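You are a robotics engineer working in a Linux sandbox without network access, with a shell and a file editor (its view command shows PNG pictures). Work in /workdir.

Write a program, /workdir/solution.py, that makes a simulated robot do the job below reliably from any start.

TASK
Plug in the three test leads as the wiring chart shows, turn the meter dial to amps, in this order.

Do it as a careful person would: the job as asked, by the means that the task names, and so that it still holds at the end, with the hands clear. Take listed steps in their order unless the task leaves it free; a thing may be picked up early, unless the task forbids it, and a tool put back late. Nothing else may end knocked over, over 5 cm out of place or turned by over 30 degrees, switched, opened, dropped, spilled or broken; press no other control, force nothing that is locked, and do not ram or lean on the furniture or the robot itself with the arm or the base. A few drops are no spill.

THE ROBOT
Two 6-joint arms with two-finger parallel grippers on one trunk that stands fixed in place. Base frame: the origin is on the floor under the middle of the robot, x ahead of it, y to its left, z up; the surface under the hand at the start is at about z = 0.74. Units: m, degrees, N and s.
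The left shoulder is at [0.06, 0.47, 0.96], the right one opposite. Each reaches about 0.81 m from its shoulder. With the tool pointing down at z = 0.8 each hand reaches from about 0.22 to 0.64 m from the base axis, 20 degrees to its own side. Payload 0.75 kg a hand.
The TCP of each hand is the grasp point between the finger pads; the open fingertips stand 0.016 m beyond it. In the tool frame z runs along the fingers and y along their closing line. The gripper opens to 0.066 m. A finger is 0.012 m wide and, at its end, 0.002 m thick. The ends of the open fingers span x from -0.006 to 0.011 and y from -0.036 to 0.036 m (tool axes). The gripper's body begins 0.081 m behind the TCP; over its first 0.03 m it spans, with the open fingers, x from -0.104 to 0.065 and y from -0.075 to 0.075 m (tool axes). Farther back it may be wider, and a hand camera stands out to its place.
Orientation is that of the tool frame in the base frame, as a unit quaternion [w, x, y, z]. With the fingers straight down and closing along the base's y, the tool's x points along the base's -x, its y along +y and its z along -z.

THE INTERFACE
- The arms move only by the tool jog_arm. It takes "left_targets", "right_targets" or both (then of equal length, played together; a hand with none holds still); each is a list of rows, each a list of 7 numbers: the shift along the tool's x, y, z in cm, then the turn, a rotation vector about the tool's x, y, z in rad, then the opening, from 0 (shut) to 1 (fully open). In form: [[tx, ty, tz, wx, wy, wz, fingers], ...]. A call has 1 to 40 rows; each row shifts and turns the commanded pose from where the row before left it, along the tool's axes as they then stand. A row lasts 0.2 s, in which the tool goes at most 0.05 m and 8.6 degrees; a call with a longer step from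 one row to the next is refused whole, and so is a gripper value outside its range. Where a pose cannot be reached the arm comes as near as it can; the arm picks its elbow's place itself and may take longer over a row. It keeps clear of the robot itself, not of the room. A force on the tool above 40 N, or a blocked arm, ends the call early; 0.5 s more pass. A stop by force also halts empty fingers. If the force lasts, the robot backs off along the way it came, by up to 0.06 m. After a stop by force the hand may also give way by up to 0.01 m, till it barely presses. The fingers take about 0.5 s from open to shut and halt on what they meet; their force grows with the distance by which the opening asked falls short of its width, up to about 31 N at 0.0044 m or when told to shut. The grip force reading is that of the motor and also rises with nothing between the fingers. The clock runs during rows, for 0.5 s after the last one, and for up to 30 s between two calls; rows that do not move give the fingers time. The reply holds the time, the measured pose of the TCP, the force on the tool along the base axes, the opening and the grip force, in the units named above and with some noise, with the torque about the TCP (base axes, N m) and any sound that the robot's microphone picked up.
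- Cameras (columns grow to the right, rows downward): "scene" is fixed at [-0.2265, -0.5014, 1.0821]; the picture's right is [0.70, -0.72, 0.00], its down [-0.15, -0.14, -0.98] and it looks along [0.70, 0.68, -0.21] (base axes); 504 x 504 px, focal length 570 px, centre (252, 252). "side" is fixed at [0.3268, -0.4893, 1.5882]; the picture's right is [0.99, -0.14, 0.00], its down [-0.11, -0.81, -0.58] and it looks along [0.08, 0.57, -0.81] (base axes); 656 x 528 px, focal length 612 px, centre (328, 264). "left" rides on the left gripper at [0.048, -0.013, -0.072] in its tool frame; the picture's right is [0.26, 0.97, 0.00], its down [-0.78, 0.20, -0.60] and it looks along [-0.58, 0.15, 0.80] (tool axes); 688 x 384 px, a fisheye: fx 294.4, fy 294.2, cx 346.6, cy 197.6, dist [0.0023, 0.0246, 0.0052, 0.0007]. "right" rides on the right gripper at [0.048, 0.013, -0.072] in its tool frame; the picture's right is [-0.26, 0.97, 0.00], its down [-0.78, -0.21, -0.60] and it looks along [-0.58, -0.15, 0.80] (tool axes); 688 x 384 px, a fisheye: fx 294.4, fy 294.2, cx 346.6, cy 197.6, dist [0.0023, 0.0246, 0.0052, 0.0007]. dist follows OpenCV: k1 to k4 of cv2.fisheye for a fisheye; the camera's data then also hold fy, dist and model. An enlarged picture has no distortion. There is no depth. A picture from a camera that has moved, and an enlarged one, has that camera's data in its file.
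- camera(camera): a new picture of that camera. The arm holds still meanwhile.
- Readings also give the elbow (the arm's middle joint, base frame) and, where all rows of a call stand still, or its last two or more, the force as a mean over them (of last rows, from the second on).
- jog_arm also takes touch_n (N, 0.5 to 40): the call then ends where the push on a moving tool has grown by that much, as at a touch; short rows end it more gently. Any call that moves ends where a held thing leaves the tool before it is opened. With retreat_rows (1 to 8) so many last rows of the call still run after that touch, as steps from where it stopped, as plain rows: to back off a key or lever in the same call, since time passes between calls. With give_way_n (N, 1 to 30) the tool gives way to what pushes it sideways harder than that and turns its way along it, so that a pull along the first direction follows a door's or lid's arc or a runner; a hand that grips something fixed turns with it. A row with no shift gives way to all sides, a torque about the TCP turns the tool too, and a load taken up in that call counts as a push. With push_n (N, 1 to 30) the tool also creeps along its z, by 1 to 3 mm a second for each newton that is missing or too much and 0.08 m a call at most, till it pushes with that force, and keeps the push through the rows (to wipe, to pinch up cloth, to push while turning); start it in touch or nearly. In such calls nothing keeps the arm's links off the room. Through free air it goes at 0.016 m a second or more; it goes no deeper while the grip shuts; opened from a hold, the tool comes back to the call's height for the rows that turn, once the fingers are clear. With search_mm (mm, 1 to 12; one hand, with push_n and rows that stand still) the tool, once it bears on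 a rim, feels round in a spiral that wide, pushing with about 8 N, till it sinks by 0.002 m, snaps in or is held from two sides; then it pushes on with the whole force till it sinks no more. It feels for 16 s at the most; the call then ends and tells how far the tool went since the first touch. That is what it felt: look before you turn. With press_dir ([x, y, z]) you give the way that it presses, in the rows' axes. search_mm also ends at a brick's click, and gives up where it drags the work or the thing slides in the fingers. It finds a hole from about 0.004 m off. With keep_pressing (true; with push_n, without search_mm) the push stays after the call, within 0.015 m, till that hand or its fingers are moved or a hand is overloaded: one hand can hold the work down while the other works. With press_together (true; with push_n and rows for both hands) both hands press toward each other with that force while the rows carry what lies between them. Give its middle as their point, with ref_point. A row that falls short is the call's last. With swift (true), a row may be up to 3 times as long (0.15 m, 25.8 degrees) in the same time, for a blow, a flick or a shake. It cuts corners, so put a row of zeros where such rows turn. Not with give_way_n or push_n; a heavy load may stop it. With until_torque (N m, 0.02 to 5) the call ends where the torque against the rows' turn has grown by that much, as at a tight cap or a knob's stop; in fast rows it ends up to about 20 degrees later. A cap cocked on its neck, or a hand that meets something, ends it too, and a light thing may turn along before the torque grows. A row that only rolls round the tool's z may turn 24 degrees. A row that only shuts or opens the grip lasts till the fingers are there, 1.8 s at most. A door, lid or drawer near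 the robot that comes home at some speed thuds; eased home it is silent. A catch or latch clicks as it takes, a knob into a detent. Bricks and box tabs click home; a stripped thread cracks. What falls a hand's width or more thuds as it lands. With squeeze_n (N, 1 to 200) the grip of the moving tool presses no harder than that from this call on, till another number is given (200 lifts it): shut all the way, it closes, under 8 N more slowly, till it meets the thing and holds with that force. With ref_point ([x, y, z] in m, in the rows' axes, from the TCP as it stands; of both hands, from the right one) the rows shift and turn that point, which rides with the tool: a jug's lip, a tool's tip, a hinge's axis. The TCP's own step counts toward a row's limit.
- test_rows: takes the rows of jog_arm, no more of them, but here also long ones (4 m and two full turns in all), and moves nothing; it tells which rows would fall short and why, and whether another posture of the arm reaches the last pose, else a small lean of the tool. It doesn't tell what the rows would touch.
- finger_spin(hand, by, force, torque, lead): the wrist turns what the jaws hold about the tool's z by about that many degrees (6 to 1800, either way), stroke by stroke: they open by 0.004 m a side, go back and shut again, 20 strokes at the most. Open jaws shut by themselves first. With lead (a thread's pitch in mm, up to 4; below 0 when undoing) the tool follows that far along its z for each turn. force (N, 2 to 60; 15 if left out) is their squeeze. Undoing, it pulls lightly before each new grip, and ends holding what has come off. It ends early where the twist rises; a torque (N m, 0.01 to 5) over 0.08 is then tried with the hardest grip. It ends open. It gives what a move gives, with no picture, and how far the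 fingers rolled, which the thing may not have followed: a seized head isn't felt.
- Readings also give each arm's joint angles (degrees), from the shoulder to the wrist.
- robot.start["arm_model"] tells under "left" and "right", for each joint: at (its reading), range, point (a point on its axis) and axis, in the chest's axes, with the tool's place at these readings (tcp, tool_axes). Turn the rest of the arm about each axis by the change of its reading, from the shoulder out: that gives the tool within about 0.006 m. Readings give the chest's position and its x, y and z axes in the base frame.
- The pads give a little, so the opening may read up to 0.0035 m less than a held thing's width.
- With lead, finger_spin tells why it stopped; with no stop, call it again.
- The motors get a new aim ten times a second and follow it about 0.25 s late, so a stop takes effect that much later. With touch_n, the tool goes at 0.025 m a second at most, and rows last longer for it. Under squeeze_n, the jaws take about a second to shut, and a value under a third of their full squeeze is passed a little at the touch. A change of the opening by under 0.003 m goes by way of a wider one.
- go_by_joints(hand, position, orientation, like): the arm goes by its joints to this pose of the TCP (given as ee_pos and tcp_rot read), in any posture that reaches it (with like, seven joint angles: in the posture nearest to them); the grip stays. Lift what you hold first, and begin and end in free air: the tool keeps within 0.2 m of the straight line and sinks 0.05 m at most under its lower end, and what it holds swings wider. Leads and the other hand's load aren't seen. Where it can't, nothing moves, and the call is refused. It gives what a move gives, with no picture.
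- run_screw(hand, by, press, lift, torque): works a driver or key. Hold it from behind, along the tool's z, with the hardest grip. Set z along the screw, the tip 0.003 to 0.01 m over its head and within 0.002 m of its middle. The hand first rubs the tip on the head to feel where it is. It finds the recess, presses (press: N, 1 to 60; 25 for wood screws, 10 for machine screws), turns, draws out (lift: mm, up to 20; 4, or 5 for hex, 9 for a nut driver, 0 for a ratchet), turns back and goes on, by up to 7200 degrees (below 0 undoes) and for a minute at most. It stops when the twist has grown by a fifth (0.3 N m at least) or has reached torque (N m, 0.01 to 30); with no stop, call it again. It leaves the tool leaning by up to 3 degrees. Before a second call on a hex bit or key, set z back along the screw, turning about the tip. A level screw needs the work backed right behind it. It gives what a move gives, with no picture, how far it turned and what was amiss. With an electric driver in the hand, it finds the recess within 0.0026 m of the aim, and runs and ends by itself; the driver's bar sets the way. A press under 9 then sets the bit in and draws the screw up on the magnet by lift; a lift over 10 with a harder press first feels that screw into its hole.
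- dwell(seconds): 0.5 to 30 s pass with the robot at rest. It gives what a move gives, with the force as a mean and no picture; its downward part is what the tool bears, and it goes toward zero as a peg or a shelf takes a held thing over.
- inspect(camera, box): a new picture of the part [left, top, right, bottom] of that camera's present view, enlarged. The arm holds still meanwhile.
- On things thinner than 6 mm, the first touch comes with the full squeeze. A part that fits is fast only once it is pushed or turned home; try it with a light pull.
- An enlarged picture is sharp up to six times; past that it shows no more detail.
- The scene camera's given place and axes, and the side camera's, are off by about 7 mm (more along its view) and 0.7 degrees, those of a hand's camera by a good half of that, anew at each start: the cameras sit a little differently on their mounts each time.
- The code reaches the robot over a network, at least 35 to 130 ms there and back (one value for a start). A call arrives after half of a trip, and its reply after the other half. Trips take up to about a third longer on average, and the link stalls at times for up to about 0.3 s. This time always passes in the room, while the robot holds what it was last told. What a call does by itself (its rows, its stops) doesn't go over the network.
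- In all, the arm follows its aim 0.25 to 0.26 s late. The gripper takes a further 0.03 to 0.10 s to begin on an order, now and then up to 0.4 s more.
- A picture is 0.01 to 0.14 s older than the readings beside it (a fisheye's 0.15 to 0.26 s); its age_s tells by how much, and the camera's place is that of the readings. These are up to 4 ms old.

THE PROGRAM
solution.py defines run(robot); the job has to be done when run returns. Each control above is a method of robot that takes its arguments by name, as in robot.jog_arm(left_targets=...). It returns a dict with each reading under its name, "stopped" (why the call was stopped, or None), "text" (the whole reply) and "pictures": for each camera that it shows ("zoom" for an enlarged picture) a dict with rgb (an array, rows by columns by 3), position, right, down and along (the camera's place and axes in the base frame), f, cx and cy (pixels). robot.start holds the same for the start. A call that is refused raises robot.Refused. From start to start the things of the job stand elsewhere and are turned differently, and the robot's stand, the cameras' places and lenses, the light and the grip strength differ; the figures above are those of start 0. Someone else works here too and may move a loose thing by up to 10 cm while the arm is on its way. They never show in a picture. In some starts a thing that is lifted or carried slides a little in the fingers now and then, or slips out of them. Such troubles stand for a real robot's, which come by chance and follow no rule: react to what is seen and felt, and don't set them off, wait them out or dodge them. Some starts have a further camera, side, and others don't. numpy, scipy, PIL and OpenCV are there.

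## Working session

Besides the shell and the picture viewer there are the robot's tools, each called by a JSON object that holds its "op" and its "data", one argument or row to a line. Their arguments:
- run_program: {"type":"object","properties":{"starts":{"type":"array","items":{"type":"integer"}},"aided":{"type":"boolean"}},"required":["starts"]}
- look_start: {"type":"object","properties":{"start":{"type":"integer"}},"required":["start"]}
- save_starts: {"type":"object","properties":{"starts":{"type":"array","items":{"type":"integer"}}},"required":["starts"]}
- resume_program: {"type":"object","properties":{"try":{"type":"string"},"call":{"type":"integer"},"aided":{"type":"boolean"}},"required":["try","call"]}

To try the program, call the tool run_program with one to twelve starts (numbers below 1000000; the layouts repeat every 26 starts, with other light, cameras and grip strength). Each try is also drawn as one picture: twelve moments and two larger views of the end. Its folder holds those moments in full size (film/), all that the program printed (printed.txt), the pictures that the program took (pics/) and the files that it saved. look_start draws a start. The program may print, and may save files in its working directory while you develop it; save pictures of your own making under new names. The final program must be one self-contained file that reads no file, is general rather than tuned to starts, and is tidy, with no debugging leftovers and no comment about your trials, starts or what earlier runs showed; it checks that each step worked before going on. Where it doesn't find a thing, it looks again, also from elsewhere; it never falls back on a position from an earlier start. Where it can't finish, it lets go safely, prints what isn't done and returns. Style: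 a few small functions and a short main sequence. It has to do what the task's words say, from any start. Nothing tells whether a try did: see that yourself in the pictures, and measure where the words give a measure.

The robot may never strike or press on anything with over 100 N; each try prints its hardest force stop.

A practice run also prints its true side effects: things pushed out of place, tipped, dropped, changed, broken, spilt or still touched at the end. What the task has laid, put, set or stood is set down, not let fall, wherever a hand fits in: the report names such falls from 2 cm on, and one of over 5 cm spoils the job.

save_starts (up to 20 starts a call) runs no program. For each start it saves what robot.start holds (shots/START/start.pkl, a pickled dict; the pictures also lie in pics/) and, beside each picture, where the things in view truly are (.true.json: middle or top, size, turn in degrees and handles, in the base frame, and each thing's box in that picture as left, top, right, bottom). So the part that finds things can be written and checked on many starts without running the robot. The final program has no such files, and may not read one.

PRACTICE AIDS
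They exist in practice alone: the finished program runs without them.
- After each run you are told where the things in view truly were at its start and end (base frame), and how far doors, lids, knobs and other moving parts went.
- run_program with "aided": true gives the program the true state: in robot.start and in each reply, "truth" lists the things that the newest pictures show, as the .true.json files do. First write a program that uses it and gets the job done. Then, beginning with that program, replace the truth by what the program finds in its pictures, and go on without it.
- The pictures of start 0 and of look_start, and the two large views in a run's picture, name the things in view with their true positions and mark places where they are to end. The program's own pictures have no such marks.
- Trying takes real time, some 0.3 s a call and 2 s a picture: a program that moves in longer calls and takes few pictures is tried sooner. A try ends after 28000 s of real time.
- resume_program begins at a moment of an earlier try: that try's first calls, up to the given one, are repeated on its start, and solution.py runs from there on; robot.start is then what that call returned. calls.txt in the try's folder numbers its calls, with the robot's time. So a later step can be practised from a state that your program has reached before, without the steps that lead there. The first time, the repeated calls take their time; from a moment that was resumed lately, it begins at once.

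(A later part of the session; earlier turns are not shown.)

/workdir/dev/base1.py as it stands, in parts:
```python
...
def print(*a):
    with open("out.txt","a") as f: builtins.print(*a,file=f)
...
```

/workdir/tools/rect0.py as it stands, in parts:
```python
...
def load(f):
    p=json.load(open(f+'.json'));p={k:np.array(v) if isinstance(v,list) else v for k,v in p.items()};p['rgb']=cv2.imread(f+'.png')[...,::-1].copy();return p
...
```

View /workdir/v/a.png

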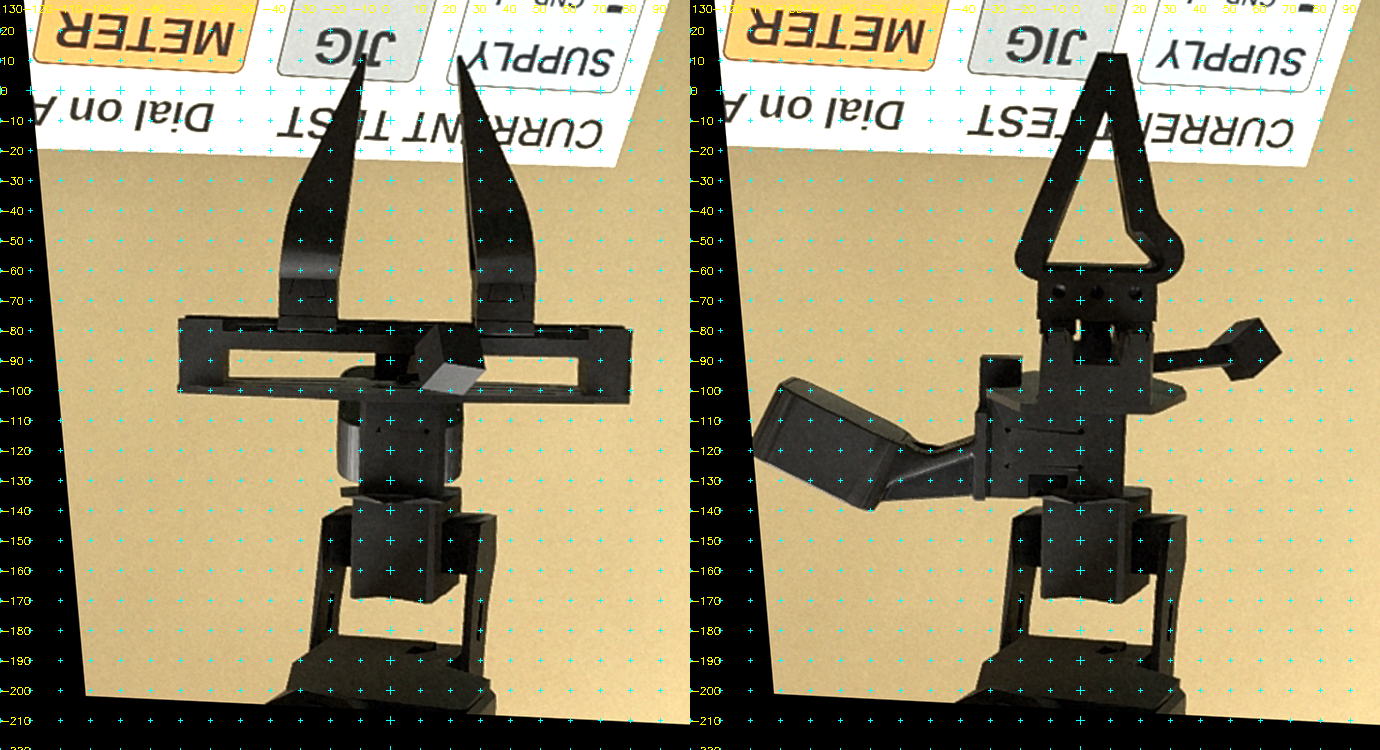

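```bash
cd /workdir && ls && cat dev/base1.py && ls dev tools runs
```

```text
dev
pics
runs
shots
solution.py
start0
tools
v
import numpy as np, cv2, pickle, time, json
from scipy.spatial.transform import Rotation as Rot
np.set_printoptions(precision=4, suppress=True, linewidth=160)
def rv(v): return Rot.from_rotvec(v).as_matrix()
def lg(R): return Rot.from_matrix(R).as_rotvec()
def quat(q): return Rot.from_quat([q[1],q[2],q[3],q[0]]).as_matrix()
def Rz(d): c,s=np.cos(np.radians(d)),np.sin(np.radians(d));return np.array([[c,-s,0],[s,c,0],[0,0,1]])
def Ry(d): c,s=np.cos(np.radians(d)),np.sin(np.radians(d));return np.array([[c,0,s],[0,1,0],[-s,0,c]])
def Rx(d): c,s=np.cos(np.radians(d)),np.sin(np.radians(d));return np.array([[1,0,0],[0,c,-s],[0,s,c]])
DOWN=np.diag([-1.,1,-1])
def aim(h,tilt): return Rz(h)@Ry(-tilt)@DOWN
UP,FORE,HAND,BEND=0.3058,0.3,0.1998,11.23
def fk(sg,q):
    A=Rz(sg*q[0]);e=np.array([0.06,-sg*0.47,0.96])+A@Ry(q[1]+BEND)@[0,0,UP]
    F=A@Ry(q[1]+q[2]-90);w=e+F[:,0]*FORE;R=F@Rx(sg*q[3])@Ry(q[4])@Rx(sg*q[5])@Ry(90)
    return w+R[:,2]*HAND,R
LIM=np.array([[-175,175],[-104,70],[2,178],[-175,175],[-105,126],[-175,175]])
def ik(sg,p,R):
    w=p-R[:,2]*HAND-[0.06,-sg*0.47,0.96];d=np.linalg.norm(w)
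    if d>UP+FORE-1e-4: return None
    az=np.degrees(np.arctan2(w[1],w[0]));el=np.degrees(np.arcsin(w[2]/d))
    a=np.degrees(np.arccos((UP**2+d*d-FORE**2)/(2*UP*d)));b=np.degrees(np.arccos((FORE**2+d*d-UP**2)/(2*FORE*d)))
    q1=90-el-a-BEND;pitch=b-el
    M=(Rz(az)@Ry(pitch)).T@R@Ry(-90)
    return np.array([sg*az,q1,pitch+90-q1,sg*np.degrees(np.arctan2(M[1,0],-M[2,0])),np.degrees(np.arccos(np.clip(M[0,0],-1,1))),sg*np.degrees(np.arctan2(M[0,1],M[0,2]))])
LOG=[]
import builtins
def print(*a):
    with open("out.txt","a") as f: builtins.print(*a,file=f)
class Arm:
    def __init__(s,robot,side):
        s.robot=robot;s.side=side;s.sg=1 if side=='right' else -1
        s.read(robot.start if 'time' in robot.start else robot.dwell(seconds=0.5));s.g=1.0 if s.w>0.06 else (0. if s.w<0.014 else s.w/0.066)
    def read(s,r):
        s.r=r;s.p=np.array(r[s.side+'_ee_pos']);s.R=quat(r[s.side+'_tcp_rot']);s.q=np.delete(r[s.side+'_joint angles'],2);s.F=np.array(r[s.side+'_wrist_force']);s.w=r[s.side+'_width']
    def jog(s,rows,tag='',**k):
        t=time.time()
        r=s.robot.jog_arm(**{s.side+'_targets':[[float(x) for x in r] for r in rows]},**k);s.read(r)
        extra=[l for l in r['text'].split('\n') if not l.startswith(('time:','left_','right_','chest','left joints','right joints'))]
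        print(f"{tag} {s.side[0]} t={r['time']} rt={time.time()-t:.1f} p={s.p} q={s.q} F={s.F} w={s.w} gf={r[s.side+'_grip_force']} stop={r['stopped']} {extra}")
        return r
    def follow(s,poses,hold=0,**k):
        rows=[];p0,R0=s.p,s.R
        for p,R in poses:
            rows.append([*(R0.T@(p-p0)*100),*lg(R0.T@R),s.g]);p0,R0=p,R
        rows+=[[0,0,0,0,0,0,s.g]]*hold
        for i in range(0,len(rows),40):
            r=s.jog(rows[i:i+40],**k)
            if r['stopped']:break
        return r
    def go(s,p,R=None,v=0.03,w=7,**k):
        R=s.R if R is None else R;d=np.array(p,float)-s.p;a=lg(s.R.T@R)
        n=max(1,int(np.ceil(max(np.linalg.norm(d)/v,np.degrees(np.linalg.norm(a))/w))))
        return s.follow([(s.p+d*i/n,s.R@rv(a*i/n)) for i in range(1,n+1)],**k)
    def goj(s,p,R,**k):
        p=np.array(p,float);q=ik(s.sg,p,R);print('goal q',q)
        assert q is not None and (q>LIM[:,0]).all() and (q<LIM[:,1]).all()
        n=int(max(np.abs(q-s.q).sum()/8,np.linalg.norm(p-s.p)/0.03))+1
        return s.follow([(s.p+(p-s.p)*i/n,fk(s.sg,s.q+(q-s.q)*i/n)[1]) for i in range(1,n+1)],**k)
    def grip(s,g,**k):
        s.g=g;return s.jog([[0,0,0,0,0,0,g]],'grip',**k)
def snap(robot,cam,box=None,tag='',arm=None):
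    r=robot.camera(camera=cam) if box is None else robot.inspect(camera=cam,box=[int(b) for b in box])
    pic=r['pictures'][cam if box is None else 'zoom']
    LOG.append(dict(tag=tag,cam=cam,box=box,pic=pic,truth=r.get('truth'),state=None if arm is None else {k:v for k,v in arm.r.items() if k!='pictures'}));print('pic',len(LOG)-1,tag,cam,pic['f'])
    return pic
def dump(): pickle.dump(LOG,open('log.pkl','wb'))
def project(pic,P):
    P=np.atleast_2d(P);A=np.array([pic['right'],pic['down'],pic['along']]);c=(P-pic['position'])@A.T
    if pic.get('model')=='fisheye':
        r=np.hypot(c[:,0],c[:,1]);th=np.arctan2(r,c[:,2]);k=pic['dist'];td=th*(1+k[0]*th**2+k[1]*th**4+k[2]*th**6+k[3]*th**8)
        u=c[:,:2]*(td/np.maximum(r,1e-9))[:,None]
    else: u=c[:,:2]/c[:,2:]
    return u*[pic['f'],pic.get('fy',pic['f'])]+[pic['cx'],pic['cy']]
def box_at(pic,P,w,h=None):
    h=h or w;u=project(pic,P)[0];H,W=pic['rgb'].shape[:2]
    l=np.clip(u[0]-w/2,0,W-w);t=np.clip(u[1]-h/2,0,H-h);return [l,t,l+w,t+h]
def things(r,name): return [t for t in r['truth'] if t['name']==name]
def view_pose(arm,P,R,dist):
    cam=np.array([0.048,0.013*arm.sg,-0.072]);d=np.array([-0.3,-0.14*arm.sg,0.94]);d/=np.linalg.norm(d)
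    return np.array(P)-R@(cam+d*dist)
PLAY=np.array([0.3,2.0,0.7,0.5,0.5,0.5])
class SArm(Arm):
    u=np.zeros(6)
    def jog(s,rows,tag='',**k):
        q0=ik(s.sg,s.p,s.R);p,R=s.p,s.R
        for r in rows: p=p+R@np.array(r[:3])/100;R=R@rv(r[3:6])
        r=super().jog(rows,tag,**k)
        q1=ik(s.sg,s.p,s.R);qc=ik(s.sg,p,R)
        s.u=np.clip(s.u+qc-q1,-PLAY/2,PLAY/2) if qc is not None else s.u
        s.u=np.where(np.abs(q1-q0)>0.4,np.sign(q1-q0)*PLAY/2,s.u)
        return r
    def settle(s,p,R,tol=0.0007,n=6):
        qt=ik(s.sg,np.array(p),R)
        for i in range(n):
            q=ik(s.sg,s.p,s.R);d=qt-q
            print('  err',(s.p-p)*1000,d.round(2))
            if np.linalg.norm(s.p-p)<tol: break
            d=d+np.where(np.abs(d)>0.08,np.sign(d)*PLAY/2-s.u,0)
            s.go(*fk(s.sg,q+d),v=0.015)
def plug_truth(robot,col,near):
    for cam in('scene','side','left','right'):
        r=robot.camera(camera=cam)
        P=[t for t in things(r,col+' banana plug') if np.linalg.norm(np.array(t['centre'])-near)<0.06]
        if P: 
            c=np.array(P[0]['centre']);print('   TRUE',P[0]['centre'],P[0]['tilt'],P[0]['foot_top_z'],[(t['centre'],t['yaw']) for t in things(r,'bench supply')+things(r,'orange multimeter')]);return c
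import itertools
def jac(sg,q,tip):
    p,R=fk(sg,q);J=[]
    for i in range(6):
        p2,R2=fk(sg,q+np.eye(6)[i]*0.01);J.append(np.r_[(p2-p+(R2-R)@tip)*1000,np.degrees(lg(R2@R.T))]/0.01)
    return np.array(J).T
class JArm(Arm):
    def __init__(s,*a):
        super().__init__(*a);s.qc=s.qm.copy();s.play=np.array([0.3,2.4,0.8,0.6,0.6,0.6]);s.dir=np.zeros(6)
    @property
    def qm(s): return ik(s.sg,s.p,s.R)
    def joints(s,qs,hold=1,**k):
        rows=[];p0,R0=fk(s.sg,s.qc);q0=s.qm
        for q in qs:
            p,R=fk(s.sg,q);rows.append([*(R0.T@(p-p0)*100),*lg(R0.T@R),s.g]);p0,R0=p,R
        rows+=[[0,0,0,0,0,0,s.g]]*hold
        for i in range(0,len(rows),40):
            r=s.jog(rows[i:i+40],**k)
            if r['stopped']:break
        s.qc=s.qm if r['stopped'] else qs[-1]
        print('   lag',(s.qc-s.qm).round(2),'tau',(-jac(s.sg,s.qm,np.zeros(3)).T@np.r_[s.F/1000*57.3,r[s.side+'_wrist_torque']]).round(2))
    def move(s,p,R):
        p=np.array(p,float);q=ik(s.sg,p,R);q0=s.qm;print('goal',q)
        n=int(max(np.abs(q-q0).sum()/8,np.linalg.norm(p-s.p)/0.02))+2
        qs=[q0]+[ik(s.sg,s.p+(p-s.p)*i/n,fk(s.sg,q0+(q-q0)*i/n)[1]) for i in range(1,n+1)]
        mid=np.array([0,-.5,0,0,0,0]);out=[];u=s.qc-q0
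        for a,b in zip(qs,qs[1:]):
            s.dir=np.sign(b-a);u=u+np.clip(mid+s.dir*s.play/2-u,-1.3,1.3);out.append(b+u)
        s.joints(out)
    def nudge(s,P,R,tip,axis):
        q=s.qm;J=jac(s.sg,q,tip);e=np.r_[(P-s.p-s.R@tip)*1000,np.degrees(lg(R@s.R.T))]
        W=np.eye(6)*0.5;W[:3,:3]=2*np.eye(3)-1.5*np.outer(axis,axis);best=None
        for use in itertools.product((0,1),repeat=6):
            A=W@J*use;d=np.linalg.solve(A.T@A+0.02*np.eye(6),A.T@W@e)
            c=np.sum((A@d-W@e)**2)+np.sum((d*s.dir<0)*(0.2*s.play)**2*np.sum((W@J)**2,0))
            if best is None or c<best[0]:best=(c,d)
        d=best[1];rev=d*s.dir<0;print('  err',e.round(1),'dq',d.round(2))
        s.dir=np.where(d!=0,np.sign(d),s.dir)
        q1=s.qc+rev*s.dir*s.play
        s.joints([q1,q1+d] if rev.any() else [q1+d])
dev:
al0.pkl
base0.py
base1.py
face_jig.png
face_meter.png
face_supply.png

runs:
003_start0
004_start0
005_start0
006_start0
007_start0
008_start0
008_start2
008_start4
009_start0
010_start0
011_start0
012_start0

tools:
cond.py
g.py
id.py
last.sh
mont.py
rect0.py
rect1.py
rect2.py
rect3.py
summ.py
summ2.py
```

View /workdir/start0/pics/000_side.png

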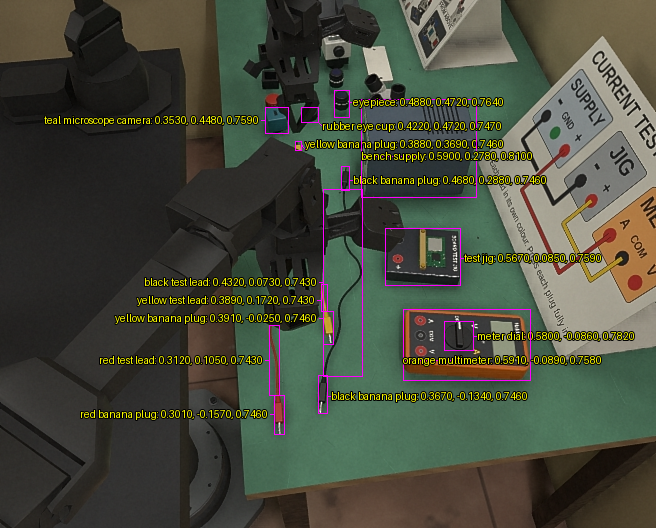

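```bash
cd /workdir && cat tools/rect0.py tools/rect1.py tools/last.sh tools/mont.py; python3 -c "
import json
d=json.load(open('shots/0/pics/'+sorted(f for f in __import__('os').listdir('shots/0/pics') if f.endswith('true.json'))[-1]))
for t in d if isinstance(d,list) else d.get('things',d): print(json.dumps(t)[:700])
"; ls shots/0 shots/0/pics
```

```text
import sys;sys.path[:0]=['dev','tools']
from base1 import *
from builtins import print
from mont import mont
def load(f):
    p=json.load(open(f+'.json'));p={k:np.array(v) if isinstance(v,list) else v for k,v in p.items()};p['rgb']=cv2.imread(f+'.png')[...,::-1].copy();return p
def rect(pic,o,R,x0,x1,y0,y1,ppm):
    X,Y=np.meshgrid(np.arange(x0,x1,1/ppm),np.arange(y1,y0,-1/ppm))
    u=project(pic,o+(np.stack([X,Y,0*X],-1).reshape(-1,3)/1000)@R.T).reshape(*X.shape,2).astype(np.float32)
    return cv2.remap(pic['rgb'][...,::-1],u[...,0],u[...,1],cv2.INTER_CUBIC)
def grid(im,x0,x1,y0,y1,ppm):
    im=im.copy()
    for x in range(int(np.ceil(x0/10))*10,x1,10):
        for y in range(int(np.ceil(y0/10))*10,y1,10):
            cv2.drawMarker(im,(int((x-x0)*ppm),int((y1-y)*ppm)),(255,255,0),0,5 if x and y else 9)
            if y==0: cv2.putText(im,str(x),(int((x-x0)*ppm)-8,12),0,.35,(0,255,255))
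            if x==0: cv2.putText(im,str(y),(0,int((y1-y)*ppm)+4),0,.35,(0,255,255))
    return im
def pnp(pic,obj,px):
    K=np.array([[pic['f'],0,pic['cx']],[0,pic['f'],pic['cy']],[0,0,1]])
    ok,r,t=cv2.solvePnP(np.array(obj,float)/1000,np.array(px,float),K,None,flags=cv2.SOLVEPNP_SQPNP)
    A=np.array([pic['right'],pic['down'],pic['along']]).T
    return pic['position']+A@t.ravel(),A@rv(r.ravel())
if __name__=='__main__':
    P='runs/005_start0/pics/'
    e=(-60,60,-100,100,4.5)
    a=grid(rect(load(P+'062_zoom'),np.array([0.591,-0.089,0.776]),Rz(-102),*e),*e)
    b=grid(rect(load(P+'063_zoom'),np.array([0.567,0.085,0.770]),Rz(-103),*e),*e)
    p=load('runs/003_start0/pics/026_zoom')
    px=(np.array([[1719,266],[1491,183],[1361,535],[1621,606]])-[1238,0])/0.9
    o,R=pnp(p,[[-52,0,0],[52,0,0],[52,140,0],[-52,140,0]],px);print(o,R)
    e2=(-60,60,-30,170,4.5)
    c=grid(rect(p,o,R,*e2),*e2)
    cv2.imwrite('v/a.png',mont([a,b,c],3))
from rect0 import *
from scipy.optimize import least_squares
P='runs/005_start0/pics/'
def norm(im,s):
    g=np.log(im.astype(np.float32)+12);b=cv2.GaussianBlur(g,(0,0),s)-cv2.GaussianBlur(g,(0,0),s*3)
    return b/np.sqrt(cv2.GaussianBlur((b*b).mean(-1),(0,0),s*5)+0.03**2)[...,None]
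def coarse(pic,o,R,T,e):
    Ts=norm(cv2.resize(T,None,fx=1/e[4],fy=1/e[4],interpolation=cv2.INTER_AREA),2);best=(-1,)
    for dz in (-.015,0,.015):
      for a in range(-9,10,3):
        R2=R@Rz(a);o2=o+R[:,2]*dz;I=norm(rect(pic,o2,R2,e[0]-40,e[1]+40,e[2]-40,e[3]+40,1),2)
        _,m,_,l=cv2.minMaxLoc(cv2.matchTemplate(I,Ts,cv2.TM_CCORR_NORMED))
        if m>best[0]:best=(m,o2+R2@[l[0]-40,40-l[1],0]/1000,R2)
    return best
def fine(pic,o,R,T,M,e):
    X,Y=np.meshgrid(np.arange(e[0],e[1],1/e[4]),np.arange(e[3],e[2],-1/e[4]));Pm=np.stack([X,Y,0*X],-1)
    for s in (2.5,2.5,1.2,.6,.3):
        t=norm(T,s*e[4]);gy,gx=np.gradient(t,axis=(0,1));gx=gx*e[4];gy=-gy*e[4]
        for it in range(6):
            I=norm(rect(pic,o,R,*e),s*e[4]);bl=lambda a:cv2.GaussianBlur(a.mean(-1),(0,0),max(2,s*2)*e[4])
            c=bl(I*t)/np.sqrt(bl(I*I)*bl(t*t)+1e-3);w=np.clip(c,0,1)**4*M
            k=(w>0.02)&(np.abs(gx).sum(-1)+np.abs(gy).sum(-1)>0.3/s)
            d=Pm[k]-R.T@(pic['position']-o)*1000
            g=np.stack([gx[k],gy[k],-(gx[k]*d[:,:1]+gy[k]*d[:,1:2])/d[:,2:]],-1)
            J=np.concatenate([g,np.cross(Pm[k][:,None],g)],-1).reshape(-1,6);W=np.repeat(w[k],3)
            x=np.linalg.solve(J.T@(J*W[:,None]),J.T@(W*(t-I)[k].ravel()))
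            o=o+R@x[:3]/1000;R=R@rv(x[3:])
    return o,R,(c*M*(t*t).mean(-1)).sum()/(M*(t*t).mean(-1)).sum()
if __name__=='__main__':
  E={'meter':(-44,44,-88,88,4),'jig':(-47,47,-59,59,4),'supply':(-51,51,1,139,4)}
  truth={'meter':(np.array([0.591,-0.089,0.776]),Rz(-102)),'jig':(np.array([0.567,0.085,0.770]),Rz(-103)),'supply':(np.array([0.59,0.278,0.74])+Rz(-96)@[0,-.09,0],Rz(-96)@Rx(90))}
  T={}
  o,R=truth['meter'];T['meter']=rect(load(P+'062_zoom'),o+R@[-.008,.0008,0],R,*E['meter'])
  o,R=truth['jig'];T['jig']=rect(load(P+'063_zoom'),o+R@[-.007,.0005,0],R,*E['jig'])
  p=load('runs/003_start0/pics/026_zoom')
  o,R=pnp(p,[[-52,0,0],[52,0,0],[52,140,0],[-52,140,0]],(np.array([[1719,266],[1491,183],[1361,535],[1676,604]])-[1238,0])/0.9);T['supply']=rect(p,o,R,*E['supply'])
  log=pickle.load(open('runs/005_start0/log.pkl','rb'));out=[]
  for l in log:
    n=l['tag']
    if n in T and l['box'] is not None:
        e=E[n];X,Y=np.meshgrid(np.arange(e[0],e[1],1/e[4]),np.arange(e[3],e[2],-1/e[4]))
        M={'meter':(np.hypot(X,Y+12)>26)&(np.abs(Y+12)>9),'jig':(Y<-15)|(Y>42),'supply':X<999}[n]
        m,o,R=coarse(l['pic'],*truth[n],T[n],e);o,R,sc=fine(l['pic'],o,R,T[n],M,e)
        dR=truth[n][1]@R.T;tcp=np.array(l['state'][l['cam']+'_ee_pos'])
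        f=lambda p:(truth[n][0]+dR@(p-o)-p)*1000
        print(n,l['cam'],round(m,2),round(sc,2),'rot',np.degrees(lg(dR)).round(1),'cam',f(l['pic']['position']).round(1),'tcp',f(tcp).round(1),'obj',f(o).round(1),l['state'][l['cam']+'_joint angles'])
        out.append((n,l['pic'],o,R))
  pickle.dump((out,T,E),open('dev/al0.pkl','wb'))
D=$(ls -d runs/* | tail -1); echo $D; grep -v "^pic" $D/out.txt | tail -${3:-30}; python3 tools/mont.py v/a.png ${1:-3} ${2:-0.7} $(ls $D/pics/*${4:-zoom}*png | grep -v "/000_")
import sys,cv2,numpy as np
def mont(ims,cols,scale=1.0,labels=None):
    ims=[cv2.resize(i,None,fx=scale,fy=scale,interpolation=cv2.INTER_AREA if scale<1 else cv2.INTER_CUBIC) for i in ims]
    h=max(i.shape[0] for i in ims);w=max(i.shape[1] for i in ims)
    rows=(len(ims)+cols-1)//cols
    M=np.zeros((rows*h,cols*w,3),np.uint8)
    for k,i in enumerate(ims):
        r,c=divmod(k,cols); M[r*h:r*h+i.shape[0],c*w:c*w+i.shape[1]]=i
        if labels: cv2.putText(M,str(labels[k]),(c*w+3,r*h+14),0,0.5,(0,255,255),1)
    return M
if __name__=='__main__':
    out,cols,scale=sys.argv[1],int(sys.argv[2]),float(sys.argv[3])
    fs=sys.argv[4:]
    cv2.imwrite(out,mont([cv2.imread(f) for f in fs],cols,scale,[f[-26:] for f in fs]))
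{"name": "red test lead", "centre": [0.312, 0.105, 0.743], "corners": [[0.302, -0.13, 0.746], [0.322, 0.34, 0.746], [0.322, 0.34, 0.746], [0.302, -0.13, 0.746]], "top_z": 0.746, "box": [269, 325, 279, 395]}
{"name": "red banana plug", "centre": [0.323, 0.367, 0.746], "size": [0.012, 0.012, 0.058], "yaw": -87.0, "tilt": 90, "foot_top_z": [0.74, 0.752]}
{"name": "red banana plug", "centre": [0.301, -0.157, 0.746], "size": [0.012, 0.012, 0.058], "yaw": -109.0, "tilt": 90, "foot_top_z": [0.74, 0.752], "box": [274, 395, 284, 434]}
{"name": "yellow test lead", "centre": [0.389, 0.172, 0.743], "corners": [[0.391, 0.002, 0.746], [0.388, 0.342, 0.746], [0.388, 0.342, 0.746], [0.391, 0.002, 0.746]], "top_z": 0.746, "box": [321, 284, 327, 311]}
{"name": "yellow banana plug", "centre": [0.388, 0.369, 0.746], "size": [0.012, 0.012, 0.058], "yaw": -72.0, "tilt": 90, "foot_top_z": [0.74, 0.752], "box": [295, 141, 301, 150]}
{"name": "yellow banana plug", "centre": [0.391, -0.025, 0.746], "size": [0.012, 0.012, 0.058], "yaw": -103.0, "tilt": 90, "foot_top_z": [0.74, 0.752], "box": [323, 311, 333, 344]}
{"name": "black test lead", "centre": [0.432, 0.073, 0.743], "corners": [[0.461, 0.262, 0.746], [0.461, 0.262, 0.746], [0.373, -0.108, 0.746], [0.373, -0.108, 0.746]], "top_z": 0.746, "box": [323, 189, 362, 376]}
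{"name": "black banana plug", "centre": [0.468, 0.288, 0.746], "size": [0.012, 0.012, 0.058], "yaw": 102.0, "tilt": 90, "foot_top_z": [0.74, 0.752], "box": [341, 166, 349, 190]}
{"name": "black banana plug", "centre": [0.367, -0.134, 0.746], "size": [0.012, 0.012, 0.058], "yaw": 59.0, "tilt": 90, "foot_top_z": [0.74, 0.752], "box": [318, 375, 327, 413]}
{"name": "meter dial", "centre": [0.58, -0.086, 0.782], "handles": [[0.58, -0.086, 0.787]], "moves": "turns", "axis": [0.0, 0.0, -1.0], "pivot": [0.58, -0.086, 0.776], "now": 0.0, "shut_open": [0.0, 135.0], "box": [444, 321, 473, 350]}
{"name": "bench supply", "centre": [0.59, 0.278, 0.81], "size": [0.104, 0.18, 0.14], "yaw": -96.0, "tilt": 0, "foot_top_z": [0.74, 0.88], "box": [361, 99, 476, 197]}
{"name": "test jig", "centre": [0.567, 0.085, 0.759], "size": [0.096, 0.12, 0.038], "yaw": -103.0, "tilt": 0, "foot_top_z": [0.74, 0.778], "box": [385, 228, 460, 285]}
{"name": "teal microscope camera", "centre": [0.353, 0.448, 0.759], "size": [0.038, 0.038, 0.038], "yaw": -84.0, "tilt": 0, "foot_top_z": [0.74, 0.778], "box": [265, 107, 288, 133]}
{"name": "orange multimeter", "centre": [0.591, -0.089, 0.758], "size": [0.094, 0.182, 0.036], "yaw": -102.0, "tilt": 0, "foot_top_z": [0.74, 0.776], "box": [403, 309, 530, 380]}
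{"name": "rubber eye cup", "centre": [0.422, 0.472, 0.747], "size": [0.034, 0.034, 0.015], "yaw": -90.0, "tilt": 0, "foot_top_z": [0.74, 0.755], "box": [301, 107, 318, 122]}
{"name": "eyepiece", "centre": [0.488, 0.472, 0.764], "size": [0.03, 0.03, 0.049], "yaw": -90.0, "tilt": 0, "foot_top_z": [0.74, 0.789], "box": [334, 90, 349, 117]}
shots/0:
pics
start.pkl

shots/0/pics:
000_left.json
000_left.png
000_left.true.json
000_right.json
000_right.png
000_right.true.json
000_scene.json
000_scene.png
000_scene.true.json
000_side.json
000_side.png
000_side.true.json
```

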